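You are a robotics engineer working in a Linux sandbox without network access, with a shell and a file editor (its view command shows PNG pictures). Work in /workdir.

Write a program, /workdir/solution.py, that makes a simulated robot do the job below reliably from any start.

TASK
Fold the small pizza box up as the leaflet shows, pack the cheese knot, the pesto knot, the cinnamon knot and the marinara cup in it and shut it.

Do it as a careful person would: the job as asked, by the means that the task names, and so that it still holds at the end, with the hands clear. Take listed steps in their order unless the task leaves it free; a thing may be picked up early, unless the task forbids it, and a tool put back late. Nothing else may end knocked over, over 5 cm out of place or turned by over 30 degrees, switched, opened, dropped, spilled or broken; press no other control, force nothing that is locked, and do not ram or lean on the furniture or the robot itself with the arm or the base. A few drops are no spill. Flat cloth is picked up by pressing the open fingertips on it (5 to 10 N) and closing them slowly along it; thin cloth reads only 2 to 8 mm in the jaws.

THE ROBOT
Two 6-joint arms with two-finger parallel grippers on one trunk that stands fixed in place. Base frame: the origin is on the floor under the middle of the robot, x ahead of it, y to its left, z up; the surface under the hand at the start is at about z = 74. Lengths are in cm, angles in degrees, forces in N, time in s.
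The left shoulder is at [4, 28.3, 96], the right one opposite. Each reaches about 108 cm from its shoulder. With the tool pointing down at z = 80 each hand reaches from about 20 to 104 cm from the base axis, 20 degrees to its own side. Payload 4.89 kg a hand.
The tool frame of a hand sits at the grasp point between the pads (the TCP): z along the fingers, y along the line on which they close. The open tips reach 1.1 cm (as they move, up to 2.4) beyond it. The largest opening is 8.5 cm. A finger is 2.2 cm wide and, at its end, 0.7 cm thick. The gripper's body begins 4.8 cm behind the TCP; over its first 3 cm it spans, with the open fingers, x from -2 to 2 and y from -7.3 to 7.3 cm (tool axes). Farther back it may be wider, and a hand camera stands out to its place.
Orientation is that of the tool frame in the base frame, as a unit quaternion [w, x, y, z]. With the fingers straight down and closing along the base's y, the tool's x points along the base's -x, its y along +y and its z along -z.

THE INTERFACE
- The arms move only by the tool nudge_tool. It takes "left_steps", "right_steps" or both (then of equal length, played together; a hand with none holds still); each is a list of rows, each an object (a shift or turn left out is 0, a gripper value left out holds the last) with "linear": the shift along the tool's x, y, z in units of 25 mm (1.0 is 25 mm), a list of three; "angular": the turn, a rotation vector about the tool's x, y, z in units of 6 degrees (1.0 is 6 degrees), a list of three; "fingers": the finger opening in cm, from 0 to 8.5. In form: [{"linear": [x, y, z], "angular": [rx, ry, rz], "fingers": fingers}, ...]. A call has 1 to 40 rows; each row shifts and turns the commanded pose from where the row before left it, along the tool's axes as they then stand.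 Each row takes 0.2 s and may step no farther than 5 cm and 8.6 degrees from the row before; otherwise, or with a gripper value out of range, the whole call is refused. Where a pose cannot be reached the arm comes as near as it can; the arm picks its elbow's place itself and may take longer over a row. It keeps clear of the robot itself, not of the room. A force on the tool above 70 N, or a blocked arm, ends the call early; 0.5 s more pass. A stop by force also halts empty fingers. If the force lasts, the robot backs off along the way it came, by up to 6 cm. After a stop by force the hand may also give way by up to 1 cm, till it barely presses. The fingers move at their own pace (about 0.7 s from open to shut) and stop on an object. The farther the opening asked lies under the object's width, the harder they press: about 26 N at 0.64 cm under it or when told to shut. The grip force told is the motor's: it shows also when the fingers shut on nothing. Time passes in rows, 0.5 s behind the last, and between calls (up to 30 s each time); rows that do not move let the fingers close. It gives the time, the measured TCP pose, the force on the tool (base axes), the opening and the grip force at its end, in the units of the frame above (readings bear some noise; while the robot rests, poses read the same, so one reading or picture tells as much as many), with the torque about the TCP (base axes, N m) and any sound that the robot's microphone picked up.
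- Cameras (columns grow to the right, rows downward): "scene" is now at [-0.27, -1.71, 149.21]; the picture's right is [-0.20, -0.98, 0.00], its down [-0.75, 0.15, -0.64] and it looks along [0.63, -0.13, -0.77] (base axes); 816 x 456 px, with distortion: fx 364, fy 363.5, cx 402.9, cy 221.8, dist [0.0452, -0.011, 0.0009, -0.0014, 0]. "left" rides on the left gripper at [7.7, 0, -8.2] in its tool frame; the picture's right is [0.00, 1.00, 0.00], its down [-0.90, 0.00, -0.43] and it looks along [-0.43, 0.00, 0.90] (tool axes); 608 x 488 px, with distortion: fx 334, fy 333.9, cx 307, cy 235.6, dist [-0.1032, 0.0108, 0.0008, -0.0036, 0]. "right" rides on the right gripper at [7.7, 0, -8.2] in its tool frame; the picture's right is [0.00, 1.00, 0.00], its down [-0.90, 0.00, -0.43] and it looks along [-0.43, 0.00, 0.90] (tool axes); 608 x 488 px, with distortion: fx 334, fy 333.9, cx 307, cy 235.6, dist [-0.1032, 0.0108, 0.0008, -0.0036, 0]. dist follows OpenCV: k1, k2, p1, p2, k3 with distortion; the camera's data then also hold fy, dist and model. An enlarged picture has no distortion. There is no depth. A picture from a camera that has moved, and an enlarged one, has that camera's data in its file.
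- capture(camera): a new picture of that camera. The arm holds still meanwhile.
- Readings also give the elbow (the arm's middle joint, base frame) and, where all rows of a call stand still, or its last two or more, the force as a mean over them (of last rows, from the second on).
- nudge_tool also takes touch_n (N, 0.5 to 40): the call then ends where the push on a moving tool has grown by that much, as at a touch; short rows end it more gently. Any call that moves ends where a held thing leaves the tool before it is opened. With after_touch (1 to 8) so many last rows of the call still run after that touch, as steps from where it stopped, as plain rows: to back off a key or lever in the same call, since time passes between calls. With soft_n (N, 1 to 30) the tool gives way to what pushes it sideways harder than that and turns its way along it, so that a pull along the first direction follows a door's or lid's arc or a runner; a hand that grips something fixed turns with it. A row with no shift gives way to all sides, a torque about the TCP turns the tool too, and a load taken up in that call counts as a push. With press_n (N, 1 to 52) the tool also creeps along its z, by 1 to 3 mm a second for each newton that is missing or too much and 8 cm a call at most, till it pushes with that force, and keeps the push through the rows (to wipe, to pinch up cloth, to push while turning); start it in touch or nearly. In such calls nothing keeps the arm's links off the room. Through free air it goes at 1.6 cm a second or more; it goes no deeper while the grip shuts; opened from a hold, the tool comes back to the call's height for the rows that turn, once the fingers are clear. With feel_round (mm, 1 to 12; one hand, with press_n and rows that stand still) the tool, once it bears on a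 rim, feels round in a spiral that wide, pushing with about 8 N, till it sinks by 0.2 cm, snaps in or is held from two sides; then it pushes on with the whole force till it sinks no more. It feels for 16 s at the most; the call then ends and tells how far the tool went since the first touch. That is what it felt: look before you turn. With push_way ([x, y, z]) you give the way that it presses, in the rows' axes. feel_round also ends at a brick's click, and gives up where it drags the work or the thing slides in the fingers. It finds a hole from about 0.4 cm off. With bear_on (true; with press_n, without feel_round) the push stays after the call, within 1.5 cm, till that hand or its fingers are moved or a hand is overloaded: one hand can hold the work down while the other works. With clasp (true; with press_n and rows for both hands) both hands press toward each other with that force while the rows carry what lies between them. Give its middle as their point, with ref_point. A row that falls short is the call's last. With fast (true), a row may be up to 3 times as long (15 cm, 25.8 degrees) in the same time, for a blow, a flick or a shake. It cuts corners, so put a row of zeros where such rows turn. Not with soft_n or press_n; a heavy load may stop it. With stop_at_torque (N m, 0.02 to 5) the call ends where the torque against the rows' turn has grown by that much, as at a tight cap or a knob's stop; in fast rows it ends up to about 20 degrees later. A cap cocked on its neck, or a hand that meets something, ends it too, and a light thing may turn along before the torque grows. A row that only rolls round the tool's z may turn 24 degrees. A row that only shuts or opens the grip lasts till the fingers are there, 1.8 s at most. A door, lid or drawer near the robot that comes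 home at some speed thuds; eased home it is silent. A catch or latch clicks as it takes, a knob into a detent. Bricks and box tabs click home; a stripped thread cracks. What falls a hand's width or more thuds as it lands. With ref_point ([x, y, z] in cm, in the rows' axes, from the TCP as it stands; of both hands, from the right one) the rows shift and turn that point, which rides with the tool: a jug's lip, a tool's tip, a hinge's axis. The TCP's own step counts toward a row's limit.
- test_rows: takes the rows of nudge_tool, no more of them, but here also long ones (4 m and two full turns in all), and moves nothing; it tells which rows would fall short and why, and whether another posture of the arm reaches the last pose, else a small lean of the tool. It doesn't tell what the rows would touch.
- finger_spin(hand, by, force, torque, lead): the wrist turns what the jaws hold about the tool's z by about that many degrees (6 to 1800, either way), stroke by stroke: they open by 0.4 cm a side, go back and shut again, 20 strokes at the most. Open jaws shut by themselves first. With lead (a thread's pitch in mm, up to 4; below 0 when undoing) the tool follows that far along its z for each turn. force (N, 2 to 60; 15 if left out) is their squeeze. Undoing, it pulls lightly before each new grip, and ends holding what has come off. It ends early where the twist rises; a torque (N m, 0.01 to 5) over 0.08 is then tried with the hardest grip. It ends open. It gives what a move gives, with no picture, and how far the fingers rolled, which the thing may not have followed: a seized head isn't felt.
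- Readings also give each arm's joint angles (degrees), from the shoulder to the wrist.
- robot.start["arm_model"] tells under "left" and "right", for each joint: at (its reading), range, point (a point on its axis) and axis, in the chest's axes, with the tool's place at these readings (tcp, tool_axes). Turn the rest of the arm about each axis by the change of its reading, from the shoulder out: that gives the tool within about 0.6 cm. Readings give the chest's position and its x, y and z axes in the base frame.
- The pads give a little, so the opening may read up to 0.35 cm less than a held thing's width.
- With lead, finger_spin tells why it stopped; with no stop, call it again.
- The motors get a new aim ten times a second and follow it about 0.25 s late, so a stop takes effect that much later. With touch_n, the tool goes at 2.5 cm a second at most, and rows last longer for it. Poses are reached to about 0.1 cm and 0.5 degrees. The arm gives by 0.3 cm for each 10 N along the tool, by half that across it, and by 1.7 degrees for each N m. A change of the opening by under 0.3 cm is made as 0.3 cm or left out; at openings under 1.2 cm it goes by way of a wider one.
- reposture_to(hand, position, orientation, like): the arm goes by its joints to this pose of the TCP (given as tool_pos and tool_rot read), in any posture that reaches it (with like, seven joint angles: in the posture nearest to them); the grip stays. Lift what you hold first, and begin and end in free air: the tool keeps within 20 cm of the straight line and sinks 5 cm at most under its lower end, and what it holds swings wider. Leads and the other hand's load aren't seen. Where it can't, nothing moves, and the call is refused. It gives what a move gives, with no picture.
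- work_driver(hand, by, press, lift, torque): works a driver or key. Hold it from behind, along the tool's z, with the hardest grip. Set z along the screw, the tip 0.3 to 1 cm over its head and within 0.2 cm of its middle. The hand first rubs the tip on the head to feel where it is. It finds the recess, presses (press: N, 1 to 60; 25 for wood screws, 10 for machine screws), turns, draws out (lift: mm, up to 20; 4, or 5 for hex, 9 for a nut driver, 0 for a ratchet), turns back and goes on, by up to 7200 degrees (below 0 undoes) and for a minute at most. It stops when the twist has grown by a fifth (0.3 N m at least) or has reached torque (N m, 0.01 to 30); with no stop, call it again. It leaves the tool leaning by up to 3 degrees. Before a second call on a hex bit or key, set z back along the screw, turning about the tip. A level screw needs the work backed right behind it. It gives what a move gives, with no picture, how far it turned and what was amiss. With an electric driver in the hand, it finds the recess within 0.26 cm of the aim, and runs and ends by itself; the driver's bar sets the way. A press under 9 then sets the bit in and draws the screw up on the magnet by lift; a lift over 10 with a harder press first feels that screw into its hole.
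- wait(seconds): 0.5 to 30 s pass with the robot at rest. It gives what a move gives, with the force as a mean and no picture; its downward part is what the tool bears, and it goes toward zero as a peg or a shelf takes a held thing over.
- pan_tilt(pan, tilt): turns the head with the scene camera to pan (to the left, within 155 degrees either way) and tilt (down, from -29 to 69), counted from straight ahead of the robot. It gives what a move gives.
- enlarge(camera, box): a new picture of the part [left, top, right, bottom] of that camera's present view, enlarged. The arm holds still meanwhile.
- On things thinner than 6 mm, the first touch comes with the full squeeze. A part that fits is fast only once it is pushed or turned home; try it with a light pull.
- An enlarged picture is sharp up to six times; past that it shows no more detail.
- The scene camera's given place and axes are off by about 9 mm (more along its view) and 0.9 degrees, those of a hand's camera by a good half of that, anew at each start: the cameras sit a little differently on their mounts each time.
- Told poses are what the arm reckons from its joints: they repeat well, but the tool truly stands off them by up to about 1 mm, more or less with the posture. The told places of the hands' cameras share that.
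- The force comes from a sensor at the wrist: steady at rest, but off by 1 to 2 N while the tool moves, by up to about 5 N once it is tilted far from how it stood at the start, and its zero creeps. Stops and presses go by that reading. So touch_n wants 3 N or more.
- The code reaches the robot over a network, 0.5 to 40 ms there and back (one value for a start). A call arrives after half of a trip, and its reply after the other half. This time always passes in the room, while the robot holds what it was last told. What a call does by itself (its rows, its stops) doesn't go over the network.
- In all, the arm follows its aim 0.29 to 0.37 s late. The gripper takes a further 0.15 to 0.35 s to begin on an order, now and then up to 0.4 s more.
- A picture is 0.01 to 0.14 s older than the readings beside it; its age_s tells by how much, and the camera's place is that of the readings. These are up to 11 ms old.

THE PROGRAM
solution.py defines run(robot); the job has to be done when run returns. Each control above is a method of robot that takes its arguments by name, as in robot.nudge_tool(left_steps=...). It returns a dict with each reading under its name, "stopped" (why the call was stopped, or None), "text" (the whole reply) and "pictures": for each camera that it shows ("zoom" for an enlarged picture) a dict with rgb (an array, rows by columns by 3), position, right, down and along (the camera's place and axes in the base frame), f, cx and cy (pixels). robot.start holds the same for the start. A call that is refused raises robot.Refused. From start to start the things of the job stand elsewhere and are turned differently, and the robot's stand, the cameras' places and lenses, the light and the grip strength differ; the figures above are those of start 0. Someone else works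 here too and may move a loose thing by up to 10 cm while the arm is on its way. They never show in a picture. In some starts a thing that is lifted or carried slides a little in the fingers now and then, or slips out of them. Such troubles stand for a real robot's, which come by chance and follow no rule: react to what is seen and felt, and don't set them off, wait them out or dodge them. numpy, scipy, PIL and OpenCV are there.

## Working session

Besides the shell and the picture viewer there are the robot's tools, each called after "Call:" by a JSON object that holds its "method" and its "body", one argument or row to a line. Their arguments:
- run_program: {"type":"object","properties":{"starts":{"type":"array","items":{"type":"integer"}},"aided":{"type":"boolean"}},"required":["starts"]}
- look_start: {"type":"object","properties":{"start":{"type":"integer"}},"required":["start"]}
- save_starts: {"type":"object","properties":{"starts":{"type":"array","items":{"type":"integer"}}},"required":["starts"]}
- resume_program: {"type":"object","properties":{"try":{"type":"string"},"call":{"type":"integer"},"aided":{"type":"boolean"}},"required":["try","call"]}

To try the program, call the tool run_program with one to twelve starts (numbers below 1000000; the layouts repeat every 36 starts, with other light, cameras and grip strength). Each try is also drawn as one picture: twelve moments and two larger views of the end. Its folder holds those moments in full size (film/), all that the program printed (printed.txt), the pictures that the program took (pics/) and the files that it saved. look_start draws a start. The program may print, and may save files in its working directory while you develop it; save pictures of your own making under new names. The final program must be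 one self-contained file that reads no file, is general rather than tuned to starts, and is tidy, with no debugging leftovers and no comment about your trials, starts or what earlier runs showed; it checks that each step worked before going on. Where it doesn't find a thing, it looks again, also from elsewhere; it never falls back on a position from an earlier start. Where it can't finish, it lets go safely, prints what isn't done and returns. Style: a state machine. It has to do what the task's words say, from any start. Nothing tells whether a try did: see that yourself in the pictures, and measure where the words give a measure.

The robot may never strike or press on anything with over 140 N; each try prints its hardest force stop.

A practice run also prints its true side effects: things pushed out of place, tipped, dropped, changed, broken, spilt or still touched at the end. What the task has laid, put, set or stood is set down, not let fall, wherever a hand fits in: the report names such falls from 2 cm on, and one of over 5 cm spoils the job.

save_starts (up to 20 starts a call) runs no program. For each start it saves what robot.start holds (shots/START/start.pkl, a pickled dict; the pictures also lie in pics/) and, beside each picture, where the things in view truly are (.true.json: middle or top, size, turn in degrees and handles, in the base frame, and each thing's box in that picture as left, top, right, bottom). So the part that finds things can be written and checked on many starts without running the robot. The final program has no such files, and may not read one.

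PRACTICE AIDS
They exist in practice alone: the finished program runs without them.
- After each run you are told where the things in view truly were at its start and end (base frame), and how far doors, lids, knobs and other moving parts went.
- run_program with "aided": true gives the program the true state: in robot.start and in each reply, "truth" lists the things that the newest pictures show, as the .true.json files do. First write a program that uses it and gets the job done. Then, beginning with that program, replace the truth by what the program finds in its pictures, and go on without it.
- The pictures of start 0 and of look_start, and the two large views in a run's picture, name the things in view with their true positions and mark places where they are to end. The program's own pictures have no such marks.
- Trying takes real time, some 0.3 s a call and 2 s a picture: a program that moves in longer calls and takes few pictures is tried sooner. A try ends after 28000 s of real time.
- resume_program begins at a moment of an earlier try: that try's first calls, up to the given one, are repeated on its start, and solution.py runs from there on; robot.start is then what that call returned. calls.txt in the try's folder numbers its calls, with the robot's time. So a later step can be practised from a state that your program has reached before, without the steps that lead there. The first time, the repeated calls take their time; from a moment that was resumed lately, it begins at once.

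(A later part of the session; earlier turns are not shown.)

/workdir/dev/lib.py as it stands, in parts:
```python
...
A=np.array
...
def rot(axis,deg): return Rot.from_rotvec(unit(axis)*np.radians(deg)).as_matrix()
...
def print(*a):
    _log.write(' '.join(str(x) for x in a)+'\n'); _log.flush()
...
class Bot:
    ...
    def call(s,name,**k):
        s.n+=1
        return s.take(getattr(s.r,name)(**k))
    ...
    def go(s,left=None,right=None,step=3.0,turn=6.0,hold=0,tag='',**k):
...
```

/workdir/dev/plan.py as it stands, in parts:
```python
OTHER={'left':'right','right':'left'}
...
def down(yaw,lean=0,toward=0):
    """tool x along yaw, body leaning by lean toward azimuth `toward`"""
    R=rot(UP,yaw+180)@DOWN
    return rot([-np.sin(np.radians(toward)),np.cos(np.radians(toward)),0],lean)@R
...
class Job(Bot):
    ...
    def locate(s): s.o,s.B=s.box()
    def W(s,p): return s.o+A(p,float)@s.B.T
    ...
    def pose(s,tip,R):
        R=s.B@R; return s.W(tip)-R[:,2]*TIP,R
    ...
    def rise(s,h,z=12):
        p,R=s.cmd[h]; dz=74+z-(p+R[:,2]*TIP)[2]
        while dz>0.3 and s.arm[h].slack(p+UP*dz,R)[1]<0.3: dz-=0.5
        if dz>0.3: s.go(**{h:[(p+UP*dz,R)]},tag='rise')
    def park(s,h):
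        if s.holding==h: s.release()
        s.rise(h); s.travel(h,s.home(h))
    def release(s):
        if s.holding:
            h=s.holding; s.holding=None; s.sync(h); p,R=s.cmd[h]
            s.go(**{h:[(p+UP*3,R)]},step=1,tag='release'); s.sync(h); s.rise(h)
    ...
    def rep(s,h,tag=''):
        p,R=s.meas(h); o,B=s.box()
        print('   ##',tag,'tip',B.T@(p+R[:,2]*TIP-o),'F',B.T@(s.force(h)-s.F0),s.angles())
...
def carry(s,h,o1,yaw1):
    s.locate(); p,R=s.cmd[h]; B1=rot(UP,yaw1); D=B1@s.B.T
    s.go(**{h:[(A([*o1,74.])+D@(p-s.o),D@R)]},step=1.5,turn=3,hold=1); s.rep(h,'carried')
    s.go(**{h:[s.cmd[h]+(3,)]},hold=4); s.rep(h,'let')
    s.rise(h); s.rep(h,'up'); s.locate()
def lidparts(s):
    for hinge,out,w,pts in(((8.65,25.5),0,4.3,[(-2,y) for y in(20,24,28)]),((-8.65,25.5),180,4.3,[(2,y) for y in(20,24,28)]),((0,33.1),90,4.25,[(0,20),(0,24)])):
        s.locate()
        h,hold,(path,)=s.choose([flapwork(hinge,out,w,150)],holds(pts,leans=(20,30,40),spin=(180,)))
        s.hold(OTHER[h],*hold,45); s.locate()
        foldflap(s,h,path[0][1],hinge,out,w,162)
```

```bash
cd /workdir; cat dev/plan.py; cat dev/e7.py dev/e8.py; cat dev/last.sh dev/mk.sh
```

```text
OTHER={'left':'right','right':'left'}
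DOWN=A([[-1.,0,0],[0,1,0],[0,0,-1]])
def down(yaw,lean=0,toward=0):
    """tool x along yaw, body leaning by lean toward azimuth `toward`"""
    R=rot(UP,yaw+180)@DOWN
    return rot([-np.sin(np.radians(toward)),np.cos(np.radians(toward)),0],lean)@R
def low(R):
    return 1.1*abs(R[2,0])+0.7*abs(R[2,1])
class Job(Bot):
    def __init__(s,robot):
        super().__init__(robot)
        s.arm={h:Arm(h,MODEL,[0,42*(1 if h=='left' else -1),96]) for h in OTHER}
        s.leaf=None; s.holding=None; s.ceiling=9
    def locate(s): s.o,s.B=s.box()
    def W(s,p): return s.o+A(p,float)@s.B.T
    def q(s,h): return s.arm[h].ik(*s.cmd[h])[0]
    def pose(s,tip,R):
        R=s.B@R; return s.W(tip)-R[:,2]*TIP,R
    def room(s,balls):
        g=(balls[...,4:,2]-RAD[4:]-74-1).min(-1)+2
        if s.leaf is not None:
            c,Rl,half=s.leaf
            d=np.linalg.norm(np.maximum(np.abs((balls-c)@Rl)-half,0),axis=-1)-RAD
            g=np.minimum(g,d.min(-1))
        return g
    def rate(s,h,poses):
        q,m=s.arm[h].slack(A([p[0] for p in poses]),A([p[1] for p in poses]))
        b=s.arm[h].balls(q)
        return min(m.min(),s.room(b).min(),-9 if np.ptp(q[:,5])>200 else 9),b
    def choose(s,works,holds,hands=('left','right')):
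        """works: list (one per stroke) of variants [(cost,[(tip,R)..])]; holds: [(cost,tip,R)]"""
        best=None
        for h in hands:
            H=[]
            for c,tip,R in holds:
                m,b=s.rate(OTHER[h],[s.pose(tip,R),s.pose(A(tip)+[0,0,10],R)])
                if m>0: H.append((min(m,5)-c,tip,R,b[0],c))
            if not H: continue
            HB=A([x[3] for x in H]); score=A([x[0]+x[4] for x in H]); cost=A([x[4] for x in H]); pick=[]
            for variants in works:
                S=[]
                for c,path in variants:
                    m,b=s.rate(h,[s.pose(*p) for p in path[::max(1,len(path)//4)]+path[-1:]]+[s.pose(A(path[k][0])+[0,0,9],path[k][1]) for k in(0,-1)])
                    S.append(np.minimum(min(m,5),gap(b[:,None],HB).min(0)-1)-c if m>0 else np.full(len(H),m-c))
                S=A(S); pick.append(S.argmax(0)); score=np.minimum(score,S.max(0))
            i=(score-cost).argmax()
            if best is None or score[i]-cost[i]>best[0]: best=(score[i]-cost[i],h,H[i][1:3],[v[p[i]][1] for v,p in zip(works,pick)])
        print('choose',best[0],best[1],'hold',best[2][0],'z',best[2][1][:,2],'x',best[2][1][:,0],'work',[(p[0][1][:,2],p[0][1][:,0]) for p in best[3]])
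        return best[1:]
    def home(s,h):
        k=s.arm[h].side; return A([45,34*k,108.]),DOWN
    def travel(s,h,goal,fingers=None):
        s.sync(h); arm=s.arm[h]; q0=s.q(h); q1=arm.ik(*goal)[0]; other=s.arm[OTHER[h]].balls(s.q(OTHER[h]))
        (p0,R0),(p1,R1)=s.cmd[h],goal[:2]
        J=lambda p,R:arm.ik(p,R)[0]
        hm=J(*s.home(h)); routes=[[q0,q1]]
        for dz in(6,12,20):
            routes.append([q0,J(p0+UP*dz,R0),J(p1+UP*dz,R1),q1])
        for k in(.3,.6,1):
            mid=(q0+q1)/2; routes.append([q0,mid+(np.r_[hm[:5],mid[5]]-mid)*k,q1])
            routes.append([q0,q0+(np.r_[hm[:5],q0[5]]-q0)*k,q1+(np.r_[hm[:5],q1[5]]-q1)*k,q1])
        best=None
        for i,r in enumerate(routes):
            Q=np.concatenate([np.linspace(a,b,2+int(np.abs(b-a).max()/2)) for a,b in zip(r,r[1:])])
            b=arm.balls(Q); floor=(b[:,:,2]-RAD).min(-1)
            g=min(gap(b,other).min()-1,s.room(b).min(),floor.min()-min(floor[0],floor[-1],74+s.ceiling)+3.5,3)-0.02*i
            if best is None or g>best[0]: best=(g,Q,i)
        P,R,_=arm.fk(best[1]); way=[]; last=s.cmd[h]
        for k in range(1,len(P)):
            if k==len(P)-1 or np.linalg.norm(P[k+1]-last[0])>4.5 or Rot.from_matrix(last[1].T@R[k+1]).magnitude()>np.radians(8):
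                last=(P[k],R[k]); way.append(last+(fingers,))
        way[-1]=(p1,R1,fingers)
        return s.go(**{h:way},step=4.8,turn=8.4,tag=f'travel r{best[2]} g{best[0]:.1f}')
    def sync(s,h): s.cmd[h]=s.meas(h)
    def rise(s,h,z=12):
        p,R=s.cmd[h]; dz=74+z-(p+R[:,2]*TIP)[2]
        while dz>0.3 and s.arm[h].slack(p+UP*dz,R)[1]<0.3: dz-=0.5
        if dz>0.3: s.go(**{h:[(p+UP*dz,R)]},tag='rise')
    def park(s,h):
        if s.holding==h: s.release()
        s.rise(h); s.travel(h,s.home(h))
    def release(s):
        if s.holding:
            h=s.holding; s.holding=None; s.sync(h); p,R=s.cmd[h]
            s.go(**{h:[(p+UP*3,R)]},step=1,tag='release'); s.sync(h); s.rise(h)
    def hold(s,h,tip,R,force):
        s.release(); s.rise(OTHER[h]); s.rise(h)
        if gap(s.arm[h].balls(s.arm[h].ik(*s.pose(A(tip)+[0,0,5],R))[0]),s.arm[OTHER[h]].balls(s.q(OTHER[h])))<6: s.park(OTHER[h])
        tip=A(tip,float)+UP*low(R)
        s.travel(h,s.pose(tip+[0,0,11],R),0)
        s.sync(h); s.go(**{h:[s.pose(tip+[0,0,1.0],R)]})
        s.go(**{h:[s.pose(tip-[0,0,1.0],R)]},touch_n=4,step=0.3,tag='touch')
        s.go(**{h:[s.cmd[h]]},hold=6,press_n=force,bear_on=True,push_way=list(R.T@-UP),tag='press')
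        s.holding=h
    def rep(s,h,tag=''):
        p,R=s.meas(h); o,B=s.box()
        print('   ##',tag,'tip',B.T@(p+R[:,2]*TIP-o),'F',B.T@(s.force(h)-s.F0),s.angles())
MODEL={'point':[[6,0,0],[0,0,0],[0,0,0],[0,0,0],[39.2,0,0]],'range':[[-170,170],[-95,112],[0,0],[2,164],[-66,273],[-170,170],[-175,175]]}
def holds(points,z=0.3,leans=(25,40,50),azs=range(0,360,30),spin=(0,90,180,270)):
    out=[]
    for p in points:
        for lean in leans:
            for az in azs:
                for k in spin:
                    out.append((0.02*lean,(p[0],p[1],z),down(az+k,lean,az)))
    return out
def flapwork(hinge,out,w,top,yaws=(0,180)):
    """variants of a stroke on a flat panel: hinge point, outward azimuth, width, final angle"""
    e=A([np.cos(np.radians(out)),np.sin(np.radians(out)),0]); h=A([*hinge,0.]); V=[]
    for k in yaws:
        R=down(out+k)
        V.append((0,[(h+e*(w*np.cos(a)+1.1)+UP*w*np.sin(a),R) for a in np.radians([-0,60,top])]))
    return V
def foldflap(s,h,R,hinge,out,w,top,force=22,lift=36,over=True,push=1.1):
    e=A([np.cos(np.radians(out)),np.sin(np.radians(out)),0]); h0=A([*hinge,0.]); half=1.1*abs(R[:,0]@e)+0.7*abs(R[:,1]@e)
    dz=0
    at=lambda xi,z:s.pose(h0+e*(xi+half)+UP*(z+dz),R)
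    s.rise(h); s.travel(h,at(w+1,8),0)
    s.sync(h); s.go(**{h:[at(w+0.8,0.5)]},hold=2); s.F0=s.force(h); s.sync(h)
    s.go(**{h:[at(w+0.8,-0.3)]},step=0.4,hold=1); s.rep(h,'table')
    p,Rm=s.meas(h); dz=(p+Rm[:,2]*TIP)[2]-74; E=s.B@e
    for k in range(3):
        s.go(**{h:[at(w+0.4,0.0)]*(k==0)+[at(w-push,0.0)]},step=0.4,hold=2); s.rep(h,'push')
        N=(s.force(h)-s.F0)@E
        if N>force-3: break
        push+=(force-N)/22
    zs=np.cumsum(np.minimum(0.08*1.18**np.arange(40),0.45)); zs=zs[zs<w*np.sin(np.radians(lift))]
    s.go(**{h:[at(np.sqrt(w*w-z*z)-push,z) for z in zs]},step=1); s.rep(h,'lift')
    z=zs[-1]
    if not over: z=4.5; s.go(**{h:[at(7.7,z)]},step=0.3,hold=3); s.rep(h,'curl')
    s.go(**{h:[at(w+0.6,z),at(w+0.6,0.15)]},step=1.5,hold=0); s.rep(h,'off')
    if not over: return
    s.locate(); way=[at(w-0.6,0.1)]
    for a in np.radians(np.linspace(10,top,26)):
        r=w-1.2; k=max(0,1-a/1.0)
        way.append(at(w*np.cos(a)+0.15*np.sin(a)-0.8*k,max(0.1,w*np.sin(a)-1.2+0.6*k)) if a<np.pi/2 else at(r*np.cos(a)+0.15*np.sin(a),0.15+r*np.sin(a)-0.15*np.cos(a)))
    s.go(**{h:way},step=1); s.rep(h,'over'); s.call('wait',seconds=4); s.rep(h,'over')
    s.go(**{h:way[:-14:-3]+[at(w*0.6,w)]},step=1.5); s.rep(h,'back')
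    s.rise(h)
def earwork(sx,sy,top=160):
    V=[]
    for k in(0,90,180,270):
        R=down(k); path=[]
        for a in np.radians(np.r_[-50,np.linspace(-30,top,19)]):
            e=A([-sx*np.sin(a),sy*np.cos(a),0]); n=A([sx*np.cos(a),sy*np.sin(a),0])
            half=0.15+1.1*abs(R[:,0]@n)+0.7*abs(R[:,1]@n)
            c=A([sx*9.15,sy*9.35,2.2])
            path.append((c+e*3.8+n*(half+max(0,-a)*2.5),R))
        V.append((0,path))
    return V

def drag(s,h,tip,R,shift):
    s.hold(h,tip,R,8); s.holding=None; p,Rm=s.cmd[h]
    s.go(**{h:[(p+A(shift),Rm)]},step=1.5,press_n=8,push_way=list(Rm.T@-UP),tag='press'); s.F0=0; s.rep(h,'drag')
    s.holding=h; s.release(); s.locate()
def sides(s):
    for sx in(1,-1):
        s.locate()
        h,hold,(path,)=s.choose([flapwork((9.15*sx,0),90-90*sx,5.1,134)],holds([(-2*sx,y) for y in(-4,0,4)],leans=(20,30),spin=(180,)))
        s.hold(OTHER[h],*hold,45); s.locate()
        foldflap(s,h,path[0][1],(9.15*sx,0),90-90*sx,5.1,166)
def ears(s):
    for sy in(1,-1):
        s.locate()
        h,hold,paths=s.choose([earwork(sx,sy,158 if sy<0 else 150) for sx in(1,-1)],holds([(0,-y*sy) for y in(0,3,6)],leans=(20,30),spin=(180,)))
        s.hold(OTHER[h],*hold,20); s.locate()
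        for path in paths:
            s.rise(h); s.travel(h,s.pose(path[0][0]+UP*8,path[0][1]),0); s.F0=s.force(h); s.sync(h)
            s.go(**{h:[s.pose(*p) for p in path]},step=2,hold=14 if sy<0 else 4);s.rep(h,'ear')
            s.go(**{h:[s.pose(*p) for p in path[:6:-2]]},step=2)
            s.rise(h); s.rep(h,'up')

def inner(phi,r):
    a=np.radians(phi); H=A([0,-9.65+.75*np.sin(a/2),5.2+.75*np.cos(a/2)])
    return H+r*A([0,np.sin(a),np.cos(a)])+0.15*A([0,-np.cos(a),np.sin(a)])
def front1(s):
    s.locate(); Y=A([0,1.,0])
    work=[(0,[(A([0,-21.5,0]),down(k)),(A([0,-10.5,9]),down(k)),(A([0,-6.5,6]),down(k+d)),(A([0,-8.5,2]),down(k+d))]) for k in(90,270) for d in(90,-90)]
    h,hold,(path,)=s.choose([work],holds([(x,y) for x in(-2,0,2) for y in (4,6,7.5)],leans=(20,30),spin=(180,)))
    if not s.holding: s.hold(OTHER[h],*hold,35)
    s.locate(); R=path[0][1]
    foldflap(s,h,R,(0,-9.65),-90,10.5,0,force=12,lift=20,over=False,push=0.55)
    s.locate(); at=lambda p:s.pose(p,R); w=10.5
    way=[]
    for a in np.radians(np.arange(6,91,4)):
        k=max(0,1-a/1.2)
        way.append(at([0,-9.65-w*np.cos(a)-0.15*np.sin(a)-1.1+0.8*k,min(8.2,w*np.sin(a)-2.3+1.3*k)]))
    s.go(**{h:way[:10]},step=1.5); s.rep(h,'42')
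    s.go(**{h:way[10:]},step=1.5); s.rep(h,'90')
    for a,b in((10,30),(40,60),(70,90)):
        s.go(**{h:[at(inner(f,3.3)-Y*1.1*np.cos(np.radians(f))) for f in range(a,b+1,10)]},step=1); s.rep(h,'phi%d'%b)
    R=path[-1][1]
    s.go(**{h:[s.pose([0,-5.6,5.7],R)]},turn=8); s.rep(h,'spin')
    return h,R
def front2(s,h,R):
    at=lambda y,z,op:s.pose([0,y-op/2,z],R)+(op,)
    s.go(**{h:[at(-5.9,5.7,op) for op in(1.3,2.3,3.3,4.3,5.2)]},hold=3); s.rep(h,'open')
    s.go(**{h:[at(-5.9,4.3,5.2)]},step=0.5); s.rep(h,'down')
    for y,z,op in((-5.9,4.0,4.2),(-6.2,3.0,3.7),(-7.0,2.6,2.9),(-7.9,2.5,2.0)):
        s.go(**{h:[at(y,z,op)]},hold=2); s.rep(h,'shut op %.1f'%s.last[h+'_opening'])
    s.go(**{h:[at(-9.27,2.5,0)]},hold=6); s.rep(h,'squeeze op %.1f'%s.last[h+'_opening'])
def carry(s,h,o1,yaw1):
    s.locate(); p,R=s.cmd[h]; B1=rot(UP,yaw1); D=B1@s.B.T
    s.go(**{h:[(A([*o1,74.])+D@(p-s.o),D@R)]},step=1.5,turn=3,hold=1); s.rep(h,'carried')
    s.go(**{h:[s.cmd[h]+(3,)]},hold=4); s.rep(h,'let')
    s.rise(h); s.rep(h,'up'); s.locate()
def lidparts(s):
    for hinge,out,w,pts in(((8.65,25.5),0,4.3,[(-2,y) for y in(20,24,28)]),((-8.65,25.5),180,4.3,[(2,y) for y in(20,24,28)]),((0,33.1),90,4.25,[(0,20),(0,24)])):
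        s.locate()
        h,hold,(path,)=s.choose([flapwork(hinge,out,w,150)],holds(pts,leans=(20,30,40),spin=(180,)))
        s.hold(OTHER[h],*hold,45); s.locate()
        foldflap(s,h,path[0][1],hinge,out,w,162)

def run(robot):
    s=Job(robot); s.locate(); t0=time.time()
    drag(s,'right',(0,0,.3),s.B.T@down(0),[-3.5,1.5,0])
    sides(s); ears(s); h,R=front1(s); front2(s,h,R)
    s.release(); s.park('left'); s.park('right')
    s.call('enlarge',camera='scene',box=[300,150,560,290]); print('wall',time.time()-t0)

def run(robot):
    s=Job(robot); s.locate(); t0=time.time(); s.holding='right'; s.F0=A([0,0,0.]); h='left'
    R=min((down(k) for k in(0,180)),key=lambda R:np.abs(s.B@R-s.cmd[h][1]).sum())
    front2(s,h,R)
    if s.T['inner wall']['now']<80: return
    s.release(); s.park('right'); carry(s,h,(62,7),-143); lidparts(s)
    s.release(); s.park('left'); s.park('right')
    s.call('enlarge',camera='scene',box=[300,150,560,290]); print('wall',time.time()-t0)
#!/bin/bash
d=$(ls -d /workdir/runs/$1* | tail -1); echo $d; cat $d/printed.txt
python3 - $d/log.txt <<'Q'
import sys,re
n=0
for l in open(sys.argv[1]):
    l=l.rstrip()
    m=re.match(r'\[(\d+)\].*err=\[(.*?)\] ([\d.]+)deg',l)
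    if m:
        n=m.group(1)
        if 'STOP' not in l or ' touch ' in l: continue
    l=re.sub(r'(, )?\b[A-Z]+=-?0\b','',l); l=re.sub(r' +',' ',l).replace(' tilt 0','').replace('box [','[').replace(', 74.1]',']').replace(' ##','').replace('| ,','|').replace(', ',' ')
    print((f'[{n}]' if l.startswith(' ') else '')+l[:230])
Q
#!/bin/bash
cd /workdir/dev; cat "$@" > ../solution.py; python3 -m py_compile ../solution.py && echo ok
```

```bash
cd /workdir; ls runs/026_start13/ runs/026_start13/pics | tail -30; dev/last.sh 026; dev/last.sh 027; cat runs/027_start13/calls.txt | tail -15 | cut -c1-200
```

```text
runs/026_start13/:
calls.txt
film
film.png
log.txt
pics
printed.txt
solution.py

runs/026_start13/pics:
121_zoom.json
121_zoom.png
122_right.json
122_right.png
/workdir/runs/026_start13
[1] open tip [ 0.03 -8.48 5.7 ] F [0.38 0.19 2.6 ] [70.6 -2.1] -161.0 | FW=86 IW=12 LBE=78 LFE=90 LS=87 RBE=78 RFE=90 RS=87 WT=75
[2] down tip [ 0.04 -8.53 4.36] F [0.74 0.91 3.8 ] [70.6 -2.1] -161.0 | FW=86 IW=16 LBE=78 LFE=89 LS=89 RBE=78 RFE=89 RS=89 WT=89
[3] shut op 4.2 tip [ 0.03 -8.04 4.07] F [ 2.23 -1.19 4.5 ] [70.6 -2.1] -161.0 | FW=86 IW=18 LBE=78 LFE=89 LS=90 RBE=78 RFE=89 RS=90 WT=93
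[4] shut op 3.8 tip [ 0. -8.07 3.12] F [ 0.88 -0.83 4.9 ] [70.6 -2.1] -161.0 | FW=88 IW=28 LBE=78 LFE=90 LS=90 RBE=78 RFE=90 RS=90 WT=97
[5] shut op 3.1 tip [-0.02 -8.43 2.31] F [0.26 0.44 5.8 ] [70.6 -2.1] -161.0 | FW=88 IW=46 LBE=78 LFE=90 LS=90 RBE=78 RFE=90 RS=90 WT=97
[6] shut op 2.2 tip [-0.01 -8.79 1.86] F [0.92 0.21 5.5 ] [70.6 -2.1] -161.0 | FW=89 IW=62 LBE=78 LFE=90 LS=90 RBE=78 RFE=90 RS=90 WT=97
[7] shut op 2.2 tip [-0.01 -8.72 1.81] F [-0.59 4.75 9.1 ] [70.6 -2.0] -161.0 | FW=89 IW=64 LBE=78 LFE=90 LS=90 RBE=78 RFE=90 RS=90 WT=96
[8] squeeze op 2.1 tip [ 0. -8.82 1.81] F [0.33 7.4 9.4 ] [70.6 -2.0] -161.0 | FW=89 IW=68 LBE=78 LFE=90 LS=90 RBE=78 RFE=90 RS=90 WT=93
[11] op 2.1 gf 20.8 tip [ 0. -8.84 1.81] F [ 2.33 4.91 19.7 ] [70.6 -2.0] -161.0 | FW=89 IW=69 LBE=78 LS=90 RBE=78 RS=90 WT=92
[12] op 2.0 gf 19.0 tip [-0.02 -8.88 1.79] F [ 0.13 13.28 18.5 ] [70.6 -2.0] -161.0 | FW=89 IW=71 LBE=78 LS=90 RBE=78 RS=90 WT=91
[13] op 2.0 gf 18.0 tip [ 0. -8.83 1.81] F [ 0.27 17.99 16.3 ] [70.5 -1.7] -161.0 | FW=89 IW=74 LBE=78 LS=90 RBE=78 RS=90 WT=89
[14] op 1.9 gf 17.5 tip [-0.01 -8.93 1.8 ] F [ 0.37 21.34 16.4 ] [70.4 -1.5] -161.0 | FW=89 IW=77 LBE=78 LS=90 RBE=78 RS=90 WT=87
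[15] op 3.0 gf 0.9 tip [-0.02 -8.89 1.89] F [-0.56 1.14 2.3 ] [70.4 -1.5] -161.0 | FW=88 IW=69 LBE=78 LS=90 RBE=78 RS=90 WT=86
/workdir/runs/027_start13
[1] open tip [ 0.03 -8.48 5.7 ] F [0.38 0.19 2.6 ] [70.6 -2.1] -161.0 | FW=86 IW=12 LBE=78 LFE=90 LS=87 RBE=78 RFE=90 RS=87 WT=75
[2] down tip [ 0.04 -8.53 4.36] F [0.74 0.91 3.8 ] [70.6 -2.1] -161.0 | FW=86 IW=16 LBE=78 LFE=89 LS=89 RBE=78 RFE=89 RS=89 WT=89
[3] shut op 4.2 tip [ 0.03 -8.04 4.07] F [ 2.23 -1.19 4.5 ] [70.6 -2.1] -161.0 | FW=86 IW=18 LBE=78 LFE=89 LS=90 RBE=78 RFE=89 RS=90 WT=93
[4] shut op 3.8 tip [ 0. -8.07 3.12] F [ 0.88 -0.83 4.9 ] [70.6 -2.1] -161.0 | FW=88 IW=28 LBE=78 LFE=90 LS=90 RBE=78 RFE=90 RS=90 WT=97
[5] shut op 3.0 tip [-0.02 -8.46 2.65] F [-0.28 0.1 4.7 ] [70.6 -2.1] -161.0 | FW=88 IW=43 LBE=78 LFE=90 LS=90 RBE=78 RFE=90 RS=90 WT=97
[6] shut op 2.2 tip [ 0.02 -8.7 2.49] F [-0.14 2.06 2.3 ] [70.6 -2.0] -161.0 | FW=89 IW=57 LBE=78 LFE=90 LS=90 RBE=78 RFE=90 RS=90 WT=97
[7] squeeze op 1.9 tip [-0.01 -8.86 2.44] F [-0.15 4.49 0.7 ] [70.5 -1.9] -161.0 | FW=89 IW=65 LBE=78 LFE=90 LS=90 RBE=78 RFE=90 RS=90 WT=95
76 215.8 s nudge_tool
77 217.6 s nudge_tool
78 220.4 s nudge_tool
79 223.5 s nudge_tool
80 224.9 s nudge_tool
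81 226.1 s nudge_tool
82 227.4 s nudge_tool
83 230.4 s nudge_tool
84 232.6 s nudge_tool
85 233.9 s nudge_tool
86 235.1 s nudge_tool
87 236.3 s nudge_tool
88 238.2 s nudge_tool
89 239.4 s nudge_tool
90 241.5 s nudge_tool
```

View /workdir/pics/leaf.png

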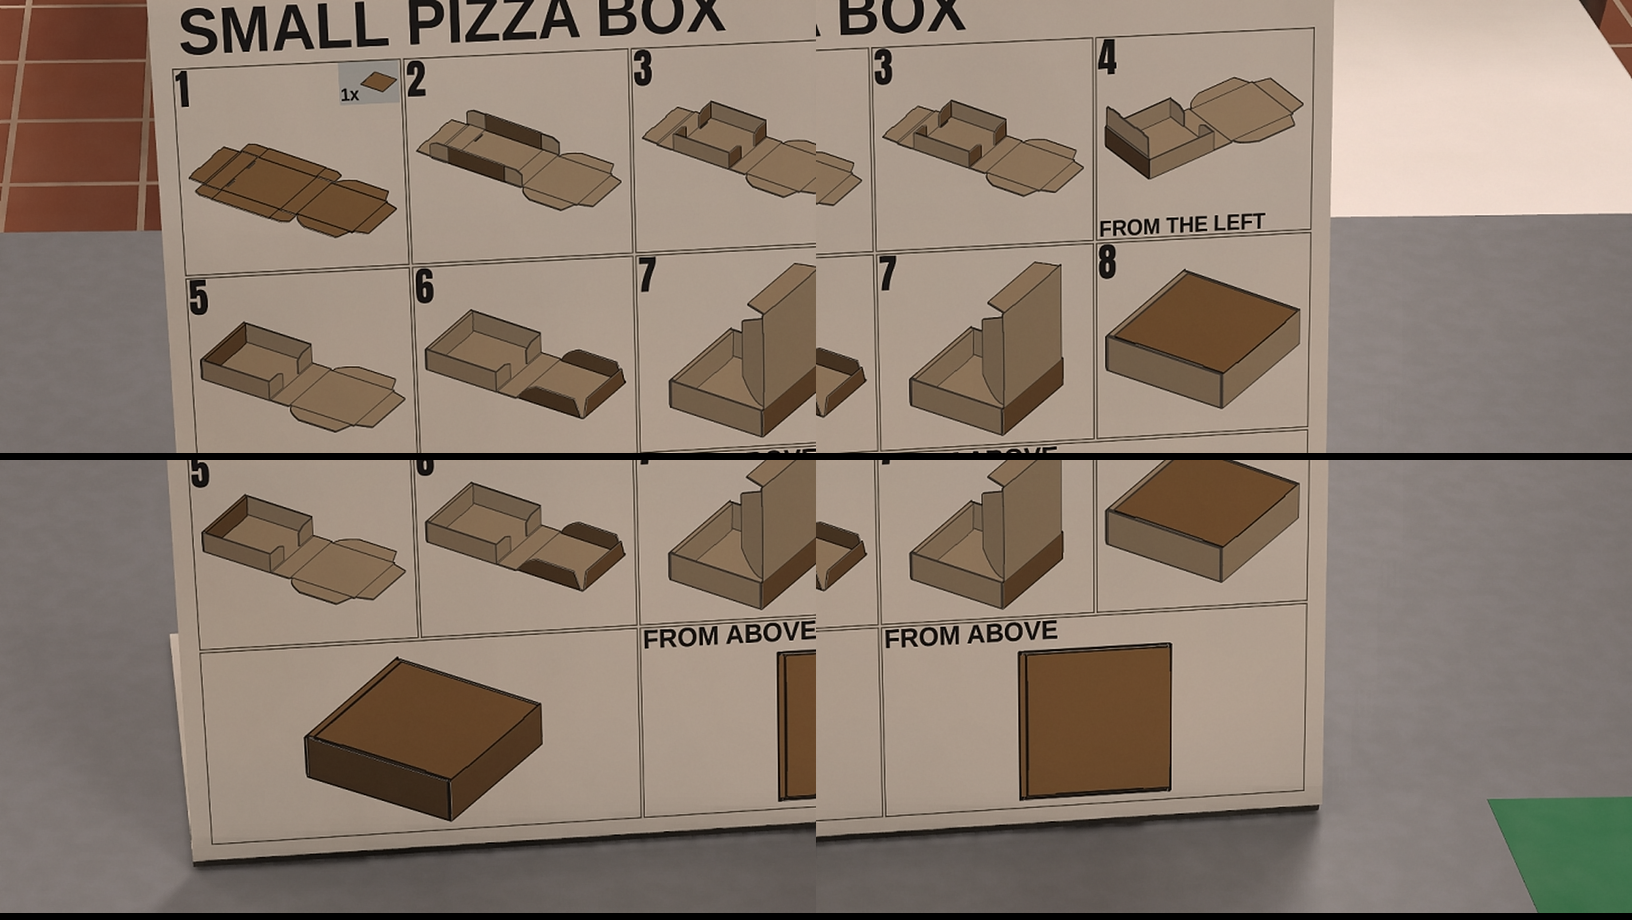

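View /workdir/runs/026_start13/pics/122_right.png

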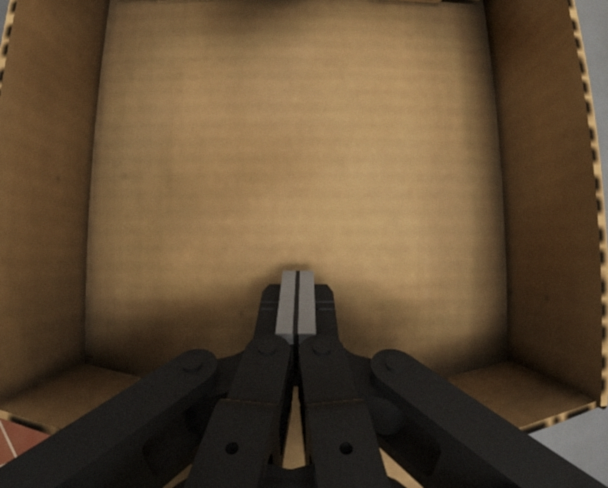

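View /workdir/runs/026_start13/pics/121_zoom.png

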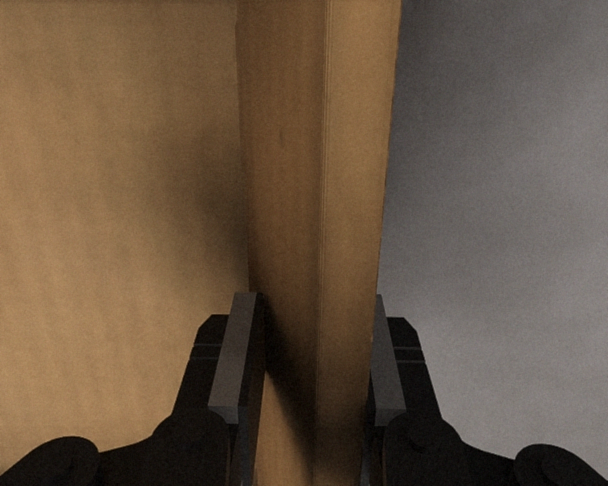

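```bash
cd /workdir/dev; cat >> plan.py <<'Q'
def tipext(w): return float(np.interp(w,[2,3.5,5,6.5,7.5,8.5],[2.37,2.28,2.08,1.72,1.42,1.05]))
def pinch(s,R,lam,y,z,extra=0,x=0):
    l=np.radians(lam); u=A([0,np.cos(l),-np.sin(l)]); a=A([0,np.sin(l),np.cos(l)])
    P=A([x,y,z]); w=(P-A([x,-9.8,5.35]))@u
    return s.W(P-u*w/2+a*tipext(w)),s.B@rot([1,0,0],-lam)@R,max(0,w-extra)
def front3(s,h,R):
    at=lambda y,z,op:s.pose([0,y-op/2,z],R)+(op,)
    s.go(**{h:[at(-5.9,5.7,op) for op in(1.3,2.3,3.3,4.3,5.2)]},hold=3); s.rep(h,'open')
    s.go(**{h:[at(-5.9,4.3,5.2)]},step=0.5); s.rep(h,'down')
    for y,z,op in((-5.9,4.0,4.2),(-6.2,3.0,3.7),(-7.0,2.6,2.9)):
        s.go(**{h:[at(y,z,op)]},hold=2); s.rep(h,'shut op %.1f'%s.last[h+'_opening'])
    s.park(OTHER[h]); s.locate()
    for lam,y,z in((8,-7.0,2.3),(16,-6.9,1.8),(24,-6.9,1.3),(30,-7.0,1.05)):
        s.go(**{h:[pinch(s,R,lam,y,z)]},turn=3,hold=2); s.rep(h,'tilt op %.1f gf %.1f'%(s.last[h+'_opening'],s.last[h+'_grasp_force']))
    for y in(-7.5,-8.0,-8.5,-8.8):
        s.go(**{h:[pinch(s,R,30,y,1.05,0.7)]},hold=4); s.rep(h,'squeeze op %.1f gf %.1f'%(s.last[h+'_opening'],s.last[h+'_grasp_force']))
Q
cat > e8.py <<'Q'

def run(robot):
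    s=Job(robot); s.locate(); t0=time.time(); s.holding='right'; s.F0=A([0,0,0.]); h='left'
    R=min((down(k) for k in(0,180)),key=lambda R:np.abs(s.B@R-s.cmd[h][1]).sum())
    front3(s,h,R)
    s.call('capture',camera='left')
    s.go(**{h:[s.cmd[h][:2]+(6,)]},hold=5); s.rep(h,'open')
    s.call('capture',camera='left')
Q
./mk.sh lib.py kin.py plan.py e8.py
```

```text
ok
```

Call:
{"method": "resume_program", "body": {
  "try": "024_start13",
  "call": 83,
  "aided": true
}}

```text
start 13: the program ran to its end; ended at 263 s after 19 calls; force stops 0; side effects: none; picture: runs/028_start13/film.png
truly, at the start (base frame, cm): small pizza box middle [72.6, -3.1, 74.1], turned -162.0 degrees; cheese knot middle [60.9, 28.3, 75.7], turned 111.0 degrees; small pizza box inside top [72.7, -3.3, 74.3], turned -162.0 degrees; pesto knot middle [57.9, 36.1, 75.7], turned 161.0 degrees; cinnamon knot middle [53.1, 25.3, 75.7], turned -149.0 degrees; marinara cup middle [50.0, 33.1, 75.7], turned 111.0 degrees; small pizza box right side middle [61.5, -6.7, 74.1], turned to 0.0 degrees (shut 90.0, open 0.0); order tray middle [55.5, 30.7, 74.6], turned 111.0 degrees; small pizza box right front ear middle [57.8, 5.0, 74.1], turned to -0.0 degrees (shut 90.0, open 0.0); small pizza box right back ear middle [65.2, -18.3, 74.1], turned to 0.0 degrees (shut 90.0, open 0.0); small pizza box front wall middle [68.9, 8.5, 74.1], turned to -0.0 degrees (shut 90.0, open 0.0); small pizza box wall top middle [68.1, 11.3, 74.1], turned to -0.0 degrees (shut 90.0, open 0.0); small pizza box back wall middle [76.3, -14.8, 74.1], turned to -0.0 degrees (shut 90.0, open 0.0); small pizza box inner wall middle [67.2, 14.0, 74.1], turned to 0.0 degrees (shut 90.0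, open 0.0); small pizza box right lid wing middle [69.8, -29.5, 74.1], turned to 0.0 degrees (shut 90.0, open 0.0); small pizza box left side middle [83.8, 0.4, 74.1], turned to -0.0 degrees (shut 90.0, open 0.0)
truly, at the end (base frame, cm): small pizza box middle [70.6, -1.9, 74.2], turned -161.0 degrees; cheese knot middle [60.9, 28.3, 75.7], turned 111.0 degrees; small pizza box inside top [70.7, -2.1, 74.3], turned -161.0 degrees; pesto knot middle [57.9, 36.1, 75.7], turned 161.0 degrees; cinnamon knot middle [53.1, 25.3, 75.7], turned -149.0 degrees; marinara cup middle [50.0, 33.1, 75.7], turned 111.0 degrees; small pizza box wall top middle [67.6, 7.0, 79.4], turned to 70.9 degrees (shut 90.0, open 0.0); small pizza box inner wall middle [67.8, 6.4, 77.0], turned to 103.3 degrees (shut 90.0, open 0.0); small pizza box front wall middle [67.5, 7.3, 76.7], turned to 89.4 degrees (shut 90.0, open 0.0); small pizza box right front ear middle [61.7, 4.9, 76.7], turned to 89.6 degrees (shut 90.0, open 0.0); small pizza box right side middle [62.0, -4.9, 76.7], turned to 90.1 degrees (shut 90.0, open 0.0); small pizza box left side middle [79.3, 1.0, 76.7], turned to 90.0 degrees (shut 90.0, open 0.0); small pizza box right back ear middle [67.8, -13.3, 76.7], turned to 77.9 degrees (shut 90.0, open 0.0); small pizza box left back ear middle [79.8, -9.3, 76.7], turned to 77.6 degrees (shut 90.0, open 0.0); small pizza box back wall middle [74.6, -13.5, 74.1], turned to -0.0 degrees (shut 90.0, open 0.0); order tray middle [55.5, 30.7, 74.6], turned 111.0 degrees
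truly, parts that move: small pizza box right side turns from 90 (shut) to 0 (open) degrees: 0 at the start, 0 to 90.1 on the way, 90.1 at the end; small pizza box right front ear turns from 90 (shut) to 0 (open) degrees: -0 at the start, -0 to 95.5 on the way, 89.6 at the end; small pizza box right back ear turns from 90 (shut) to 0 (open) degrees: 0 at the start, 0 to 78 on the way, 77.9 at the end; small pizza box front wall turns from 90 (shut) to 0 (open) degrees: -0 at the start, -0 to 90.4 on the way, 89.4 at the end; small pizza box wall top turns from 90 (shut) to 0 (open) degrees: -0 at the start, -0 to 97.3 on the way, 70.9 at the end; small pizza box back wall turns from 90 (shut) to 0 (open) degrees: -0 at the start, -0 to -0 on the way, -0 at the end; small pizza box inner wall turns from 90 (shut) to 0 (open) degrees: 0 at the start, 0 to 103.3 on the way, 103.3 at the end; small pizza box right lid wing turns from 90 (shut) to 0 (open) degrees: 0 at the start, 0 to 0 on the way, 0 at the end
```

```bash
cd /workdir; dev/last.sh 028
```

```text
/workdir/runs/028_start13
[1] open tip [ 0.03 -8.48 5.7 ] F [0.38 0.19 2.6 ] [70.6 -2.1] -161.0 | FW=86 IW=12 LBE=78 LFE=90 LS=87 RBE=78 RFE=90 RS=87 WT=75
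[2] down tip [ 0.04 -8.53 4.36] F [0.74 0.91 3.8 ] [70.6 -2.1] -161.0 | FW=86 IW=16 LBE=78 LFE=89 LS=89 RBE=78 RFE=89 RS=89 WT=89
[3] shut op 4.2 tip [ 0.03 -8.04 4.07] F [ 2.23 -1.19 4.5 ] [70.6 -2.1] -161.0 | FW=86 IW=18 LBE=78 LFE=89 LS=90 RBE=78 RFE=89 RS=90 WT=93
[4] shut op 3.8 tip [ 0. -8.07 3.12] F [ 0.88 -0.83 4.9 ] [70.6 -2.1] -161.0 | FW=88 IW=28 LBE=78 LFE=90 LS=90 RBE=78 RFE=90 RS=90 WT=97
[5] shut op 3.0 tip [-0.02 -8.46 2.65] F [-0.28 0.1 4.7 ] [70.6 -2.1] -161.0 | FW=88 IW=43 LBE=78 LFE=90 LS=90 RBE=78 RFE=90 RS=90 WT=97
[9] tilt op 3.4 gf 3.1 tip [-0.02 -8.55 2.48] F [ 0.69 -0.45 5.2 ] [70.6 -1.9] -161.0 | FW=89 IW=48 LBE=78 LFE=90 LS=90 RBE=78 RFE=90 RS=90 WT=97
[10] tilt op 4.0 gf 2.6 tip [-0.04 -8.66 2.22] F [-0.2 -0.88 3.9 ] [70.6 -1.9] -161.0 | FW=89 IW=50 LBE=78 LFE=90 LS=90 RBE=78 RFE=90 RS=90 WT=97
[11] tilt op 4.4 gf 2.2 tip [-0.01 -8.88 2. ] F [ 0.47 -0.16 5.5 ] [70.6 -1.9] -161.0 | FW=89 IW=54 LBE=78 LFE=90 LS=90 RBE=78 RFE=90 RS=90 WT=97
[12] tilt op 4.7 gf 2.4 tip [-0.03 -8.96 1.98] F [0.04 0.41 4.4 ] [70.6 -1.8] -161.0 | FW=89 IW=56 LBE=78 LFE=90 LS=90 RBE=78 RFE=90 RS=90 WT=97
[13] squeeze op 4.0 gf 12.5 tip [-0.07 -9.23 2.18] F [-0.32 2.44 10.9 ] [70.6 -1.9] -161.0 | FW=90 IW=65 LBE=78 LFE=90 LS=90 RBE=78 RFE=90 RS=90 WT=93
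[14] squeeze op 3.6 gf 12.8 tip [-0.03 -9.31 2.26] F [ 0.85 3.09 14.9 ] [70.6 -1.8] -161.0 | FW=90 IW=77 LBE=78 LFE=90 LS=90 RBE=78 RFE=90 RS=90 WT=86
[15] squeeze op 3.2 gf 13.2 tip [-0.04 -9.53 2.33] F [ 0.66 3.16 16.6 ] [70.6 -1.8] -161.0 | FW=90 IW=91 LBE=78 LFE=90 LS=90 RBE=78 RFE=90 RS=90 WT=77
[16] squeeze op 2.9 gf 15.0 tip [-0.01 -9.72 2.35] F [-1.04 3.74 15.7 ] [70.6 -1.8] -161.0 | FW=90 IW=102 LBE=78 LFE=90 LS=90 RBE=78 RFE=90 RS=90 WT=71
[18] open tip [ 0.05 -9.8 2.48] F [0.32 0.63 0.3 ] [70.6 -1.9 74.2] -161.0 | FW=89 IW=103 LBE=78 LFE=90 LS=90 RBE=78 RFE=90 RS=90 WT=71
```

```bash
cd /workdir/dev; sed -i 's/for y in(-7.5,-8.0,-8.5,-8.8):/for y in(-7.7,-8.4,-8.8,-9.1,-9.4):/' plan.py
cat > e8.py <<'Q'

def run(robot):
    s=Job(robot); s.locate(); t0=time.time(); s.holding='right'; s.F0=A([0,0,0.]); h='left'
    R=min((down(k) for k in(0,180)),key=lambda R:np.abs(s.B@R-s.cmd[h][1]).sum())
    front3(s,h,R)
    s.go(**{h:[s.cmd[h][:2]+(5,)]},hold=5); s.rep(h,'open')
    s.call('capture',camera='left')
    s.go(**{h:[s.pose([0,-9.25,3.0],R)+(3,)]},hold=2,turn=5); s.rep(h,'upright')
    s.go(**{h:[s.pose([0,-9.25,3.0],R)+(0,)]},hold=5); s.rep(h,'pinch op %.1f gf %.1f'%(s.last[h+'_opening'],s.last[h+'_grasp_force']))
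    s.go(**{h:[s.pose([0,-9.25,3.0],R)+(3,)]},hold=5); s.rep(h,'open')
    s.go(**{h:[s.pose([0,-9.2,6.5],R)]}); s.go(**{h:[s.cmd[h]+(0,)]},hold=3); s.rep(h,'above')
    for z in(5.4,5.1,4.8,4.5):
        s.go(**{h:[s.pose([0,-9.2,z],R)]},step=0.5,hold=2); s.rep(h,'press')
    s.rise(h); s.rep(h,'up')
    s.call('capture',camera='left')
Q
./mk.sh lib.py kin.py plan.py e8.py
```

```text
ok
```

Call:
{"method": "resume_program", "body": {
  "try": "024_start13",
  "call": 83,
  "aided": true
}}

```text
start 13: the program ran to its end; ended at 283 s after 30 calls; force stops 0; side effects: none; picture: runs/029_start13/film.png
truly, at the start (base frame, cm): small pizza box middle [72.6, -3.1, 74.1], turned -162.0 degrees; cheese knot middle [60.9, 28.3, 75.7], turned 111.0 degrees; small pizza box inside top [72.7, -3.3, 74.3], turned -162.0 degrees; pesto knot middle [57.9, 36.1, 75.7], turned 161.0 degrees; cinnamon knot middle [53.1, 25.3, 75.7], turned -149.0 degrees; marinara cup middle [50.0, 33.1, 75.7], turned 111.0 degrees; small pizza box right side middle [61.5, -6.7, 74.1], turned to 0.0 degrees (shut 90.0, open 0.0); order tray middle [55.5, 30.7, 74.6], turned 111.0 degrees; small pizza box right front ear middle [57.8, 5.0, 74.1], turned to -0.0 degrees (shut 90.0, open 0.0); small pizza box right back ear middle [65.2, -18.3, 74.1], turned to 0.0 degrees (shut 90.0, open 0.0); small pizza box front wall middle [68.9, 8.5, 74.1], turned to -0.0 degrees (shut 90.0, open 0.0); small pizza box wall top middle [68.1, 11.3, 74.1], turned to -0.0 degrees (shut 90.0, open 0.0); small pizza box back wall middle [76.3, -14.8, 74.1], turned to -0.0 degrees (shut 90.0, open 0.0); small pizza box inner wall middle [67.2, 14.0, 74.1], turned to 0.0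 degrees (shut 90.0, open 0.0); small pizza box right lid wing middle [69.8, -29.5, 74.1], turned to 0.0 degrees (shut 90.0, open 0.0); small pizza box left side middle [83.8, 0.4, 74.1], turned to -0.0 degrees (shut 90.0, open 0.0)
truly, at the end (base frame, cm): small pizza box middle [70.7, -2.1, 74.2], turned -161.0 degrees; cheese knot middle [60.9, 28.3, 75.7], turned 111.0 degrees; small pizza box inside top [70.7, -2.2, 74.3], turned -161.0 degrees; pesto knot middle [57.9, 36.1, 75.7], turned 161.0 degrees; cinnamon knot middle [53.1, 25.3, 75.7], turned -149.0 degrees; marinara cup middle [50.0, 33.1, 75.7], turned 111.0 degrees; small pizza box wall top middle [67.7, 6.8, 79.3], turned to 85.2 degrees (shut 90.0, open 0.0); small pizza box inner wall middle [67.8, 6.4, 76.8], turned to 94.0 degrees (shut 90.0, open 0.0); small pizza box front wall middle [67.5, 7.1, 76.7], turned to 89.5 degrees (shut 90.0, open 0.0); small pizza box right front ear middle [61.8, 4.8, 76.7], turned to 89.6 degrees (shut 90.0, open 0.0); small pizza box right side middle [62.0, -5.0, 76.7], turned to 90.1 degrees (shut 90.0, open 0.0); small pizza box left side middle [79.3, 0.9, 76.7], turned to 89.8 degrees (shut 90.0, open 0.0); small pizza box right back ear middle [67.9, -13.5, 76.7], turned to 77.8 degrees (shut 90.0, open 0.0); small pizza box left back ear middle [79.9, -9.4, 76.7], turned to 77.5 degrees (shut 90.0, open 0.0); small pizza box back wall middle [74.6, -13.6, 74.2], turned to -0.0 degrees (shut 90.0, open 0.0); order tray middle [55.5, 30.7, 74.6], turned 111.0 degrees
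truly, parts that move: small pizza box right side turns from 90 (shut) to 0 (open) degrees: 0 at the start, 0 to 90.1 on the way, 90.1 at the end; small pizza box right front ear turns from 90 (shut) to 0 (open) degrees: -0 at the start, -0 to 95.5 on the way, 89.6 at the end; small pizza box right back ear turns from 90 (shut) to 0 (open) degrees: 0 at the start, 0 to 78 on the way, 77.8 at the end; small pizza box front wall turns from 90 (shut) to 0 (open) degrees: -0 at the start, -0 to 90.5 on the way, 89.5 at the end; small pizza box wall top turns from 90 (shut) to 0 (open) degrees: -0 at the start, -0 to 97.3 on the way, 85.2 at the end; small pizza box back wall turns from 90 (shut) to 0 (open) degrees: -0 at the start, -0 to -0 on the way, -0 at the end; small pizza box inner wall turns from 90 (shut) to 0 (open) degrees: 0 at the start, 0 to 109.1 on the way, 94 at the end; small pizza box right lid wing turns from 90 (shut) to 0 (open) degrees: 0 at the start, 0 to 0 on the way, 0 at the end
```

```bash
cd /workdir; dev/last.sh 029 | tail -n +11
```

```text
[13] squeeze op 4.0 gf 13.4 tip [-0.07 -9.19 2.1 ] F [ 2.67 -1.77 11.7 ] [70.5 -1.7] -161.0 | FW=90 IW=69 LBE=78 LFE=90 LS=90 RBE=78 RFE=91 RS=90 WT=90
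[14] squeeze op 3.2 gf 13.0 tip [-0.08 -9.52 2.27] F [ 0.51 0.25 14.9 ] [70.5 -1.7] -161.0 | FW=90 IW=93 LBE=78 LFE=90 LS=90 RBE=78 RFE=90 RS=90 WT=75
[15] squeeze op 2.9 gf 12.5 tip [-0.1 -9.69 2.31] F [ 1.09 1.95 16.3 ] [70.5 -1.7] -161.0 | FW=90 IW=102 LBE=78 LFE=90 LS=90 RBE=78 RFE=90 RS=90 WT=70
[16] squeeze op 2.6 gf 11.1 tip [-0.09 -9.89 2.35] F [ 0.53 -0.92 19.2 ] [70.5 -1.7] -161.0 | FW=90 IW=109 LBE=78 LFE=90 LS=90 RBE=78 RFE=90 RS=90 WT=69
[17] squeeze op 2.4 gf 14.3 tip [-0.1 -9.95 2.35] F [ 2.03 0.99 20.7 ] [70.5 -1.7] -161.0 | FW=90 IW=109 LBE=78 LFE=90 LS=90 RBE=78 RFE=90 RS=90 WT=72
[18] open tip [-0. -9.97 2.45] F [0.29 0.85 0.3 ] [70.5 -1.7 74.2] -161.0 | FW=90 IW=102 LBE=78 LFE=90 LS=90 RBE=78 RFE=90 RS=90 WT=76
[20] upright tip [ 0.02 -8.92 2.96] F [-0.19 -0.25 0.2 ] [70.5 -1.7 74.2] -161.0 | FW=90 IW=102 LBE=78 LFE=90 LS=90 RBE=78 RFE=90 RS=90 WT=76
[21] pinch op 1.0 gf 22.9 tip [ 0.09 -9.36 2.96] F [-0.07 -0.51 0.1 ] [70.7 -2.1 74.2] -161.0 | FW=90 IW=103 LBE=78 LFE=90 LS=90 RBE=78 RFE=90 RS=90 WT=77
[22] open tip [ 0.09 -9.36 2.96] F [-0.26 -0.76 0.1 ] [70.7 -2.1 74.2] -161.0 | FW=90 IW=101 LBE=78 LFE=90 LS=90 RBE=78 RFE=90 RS=90 WT=78
[24] above tip [ 0.1 -9.38 6.4 ] F [ 0.18 -0.7 0.3 ] [70.7 -2.1 74.2] -161.0 | FW=90 IW=101 LBE=78 LFE=90 LS=90 RBE=78 RFE=90 RS=90 WT=78
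[25] ['heard: click click']
[25] press tip [ 0.07 -9.34 5.46] F [ 1.38 -1.53 4.1 ] [70.7 -2.1] -161.0 | FW=90 IW=99 LBE=78 LFE=90 LS=90 RBE=78 RFE=90 RS=90 WT=80
[26] press tip [ 0.08 -9.3 5.44] F [ 2.51 -2.24 8.2 ] [70.7 -2.1] -161.0 | FW=90 IW=99 LBE=78 LFE=90 LS=90 RBE=78 RFE=90 RS=90 WT=80
[27] press tip [ 0.07 -9.3 5.42] F [ 4.19 -1.65 14.3 ] [70.7 -2.1] -161.0 | FW=90 IW=98 LBE=78 LFE=90 LS=90 RBE=78 RFE=90 RS=90 WT=81
[28] press tip [ 0.05 -9.28 5.38] F [ 2.64 -1.23 19.3 ] [70.7 -2.1] -161.0 | FW=90 IW=94 LBE=78 LFE=90 LS=90 RBE=78 RFE=90 RS=90 WT=85
[29] up tip [ 0.14 -9.35 11.92] F [ 0.38 -0.45 0. ] [70.7 -2.1 74.2] -161.0 | FW=90 IW=94 LBE=78 LFE=90 LS=90 RBE=78 RFE=90 RS=90 WT=85
```

```bash
cd /workdir/dev; cat >> plan.py <<'Q'
def front4(s,h,R):
    s.go(**{h:[s.cmd[h][:2]+(5,)]},hold=3); s.locate()
    s.go(**{h:[s.pose([0,-9.15,6.5],R)+(5,)]},turn=6,step=1)
    s.go(**{h:[s.cmd[h]+(0,)]},hold=3); s.rep(h,'above')
    s.go(**{h:[s.pose([0,-9.15,4.1],R)]},step=0.5,hold=2); s.rep(h,'press')
    s.go(**{h:[s.pose([0,-9.25,6.5],R)]}); s.go(**{h:[s.cmd[h]+(3,)]},hold=3); s.rep(h,'up')
    s.go(**{h:[s.pose([0,-9.25,3.0],R)]}); s.go(**{h:[s.cmd[h]+(0,)]},hold=4); s.rep(h,'pinch op %.1f'%s.last[h+'_opening'])
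Q
sed -i 's/for y in(-7.7,-8.4,-8.8,-9.1,-9.4):/for y in(-7.7,-8.4,-9.3):/' plan.py
cat > e8.py <<'Q'

def run(robot):
    s=Job(robot); s.locate(); t0=time.time(); s.holding='right'; s.F0=A([0,0,0.]); h='left'
    R=min((down(k) for k in(0,180)),key=lambda R:np.abs(s.B@R-s.cmd[h][1]).sum())
    front3(s,h,R); front4(s,h,R)
    carry(s,h,(62,7),-143); lidparts(s)
    s.release(); s.park('left'); s.park('right')
    s.call('enlarge',camera='scene',box=[300,150,560,290]); print('wall',time.time()-t0)
Q
./mk.sh lib.py kin.py plan.py e8.py
```

```text
ok
```

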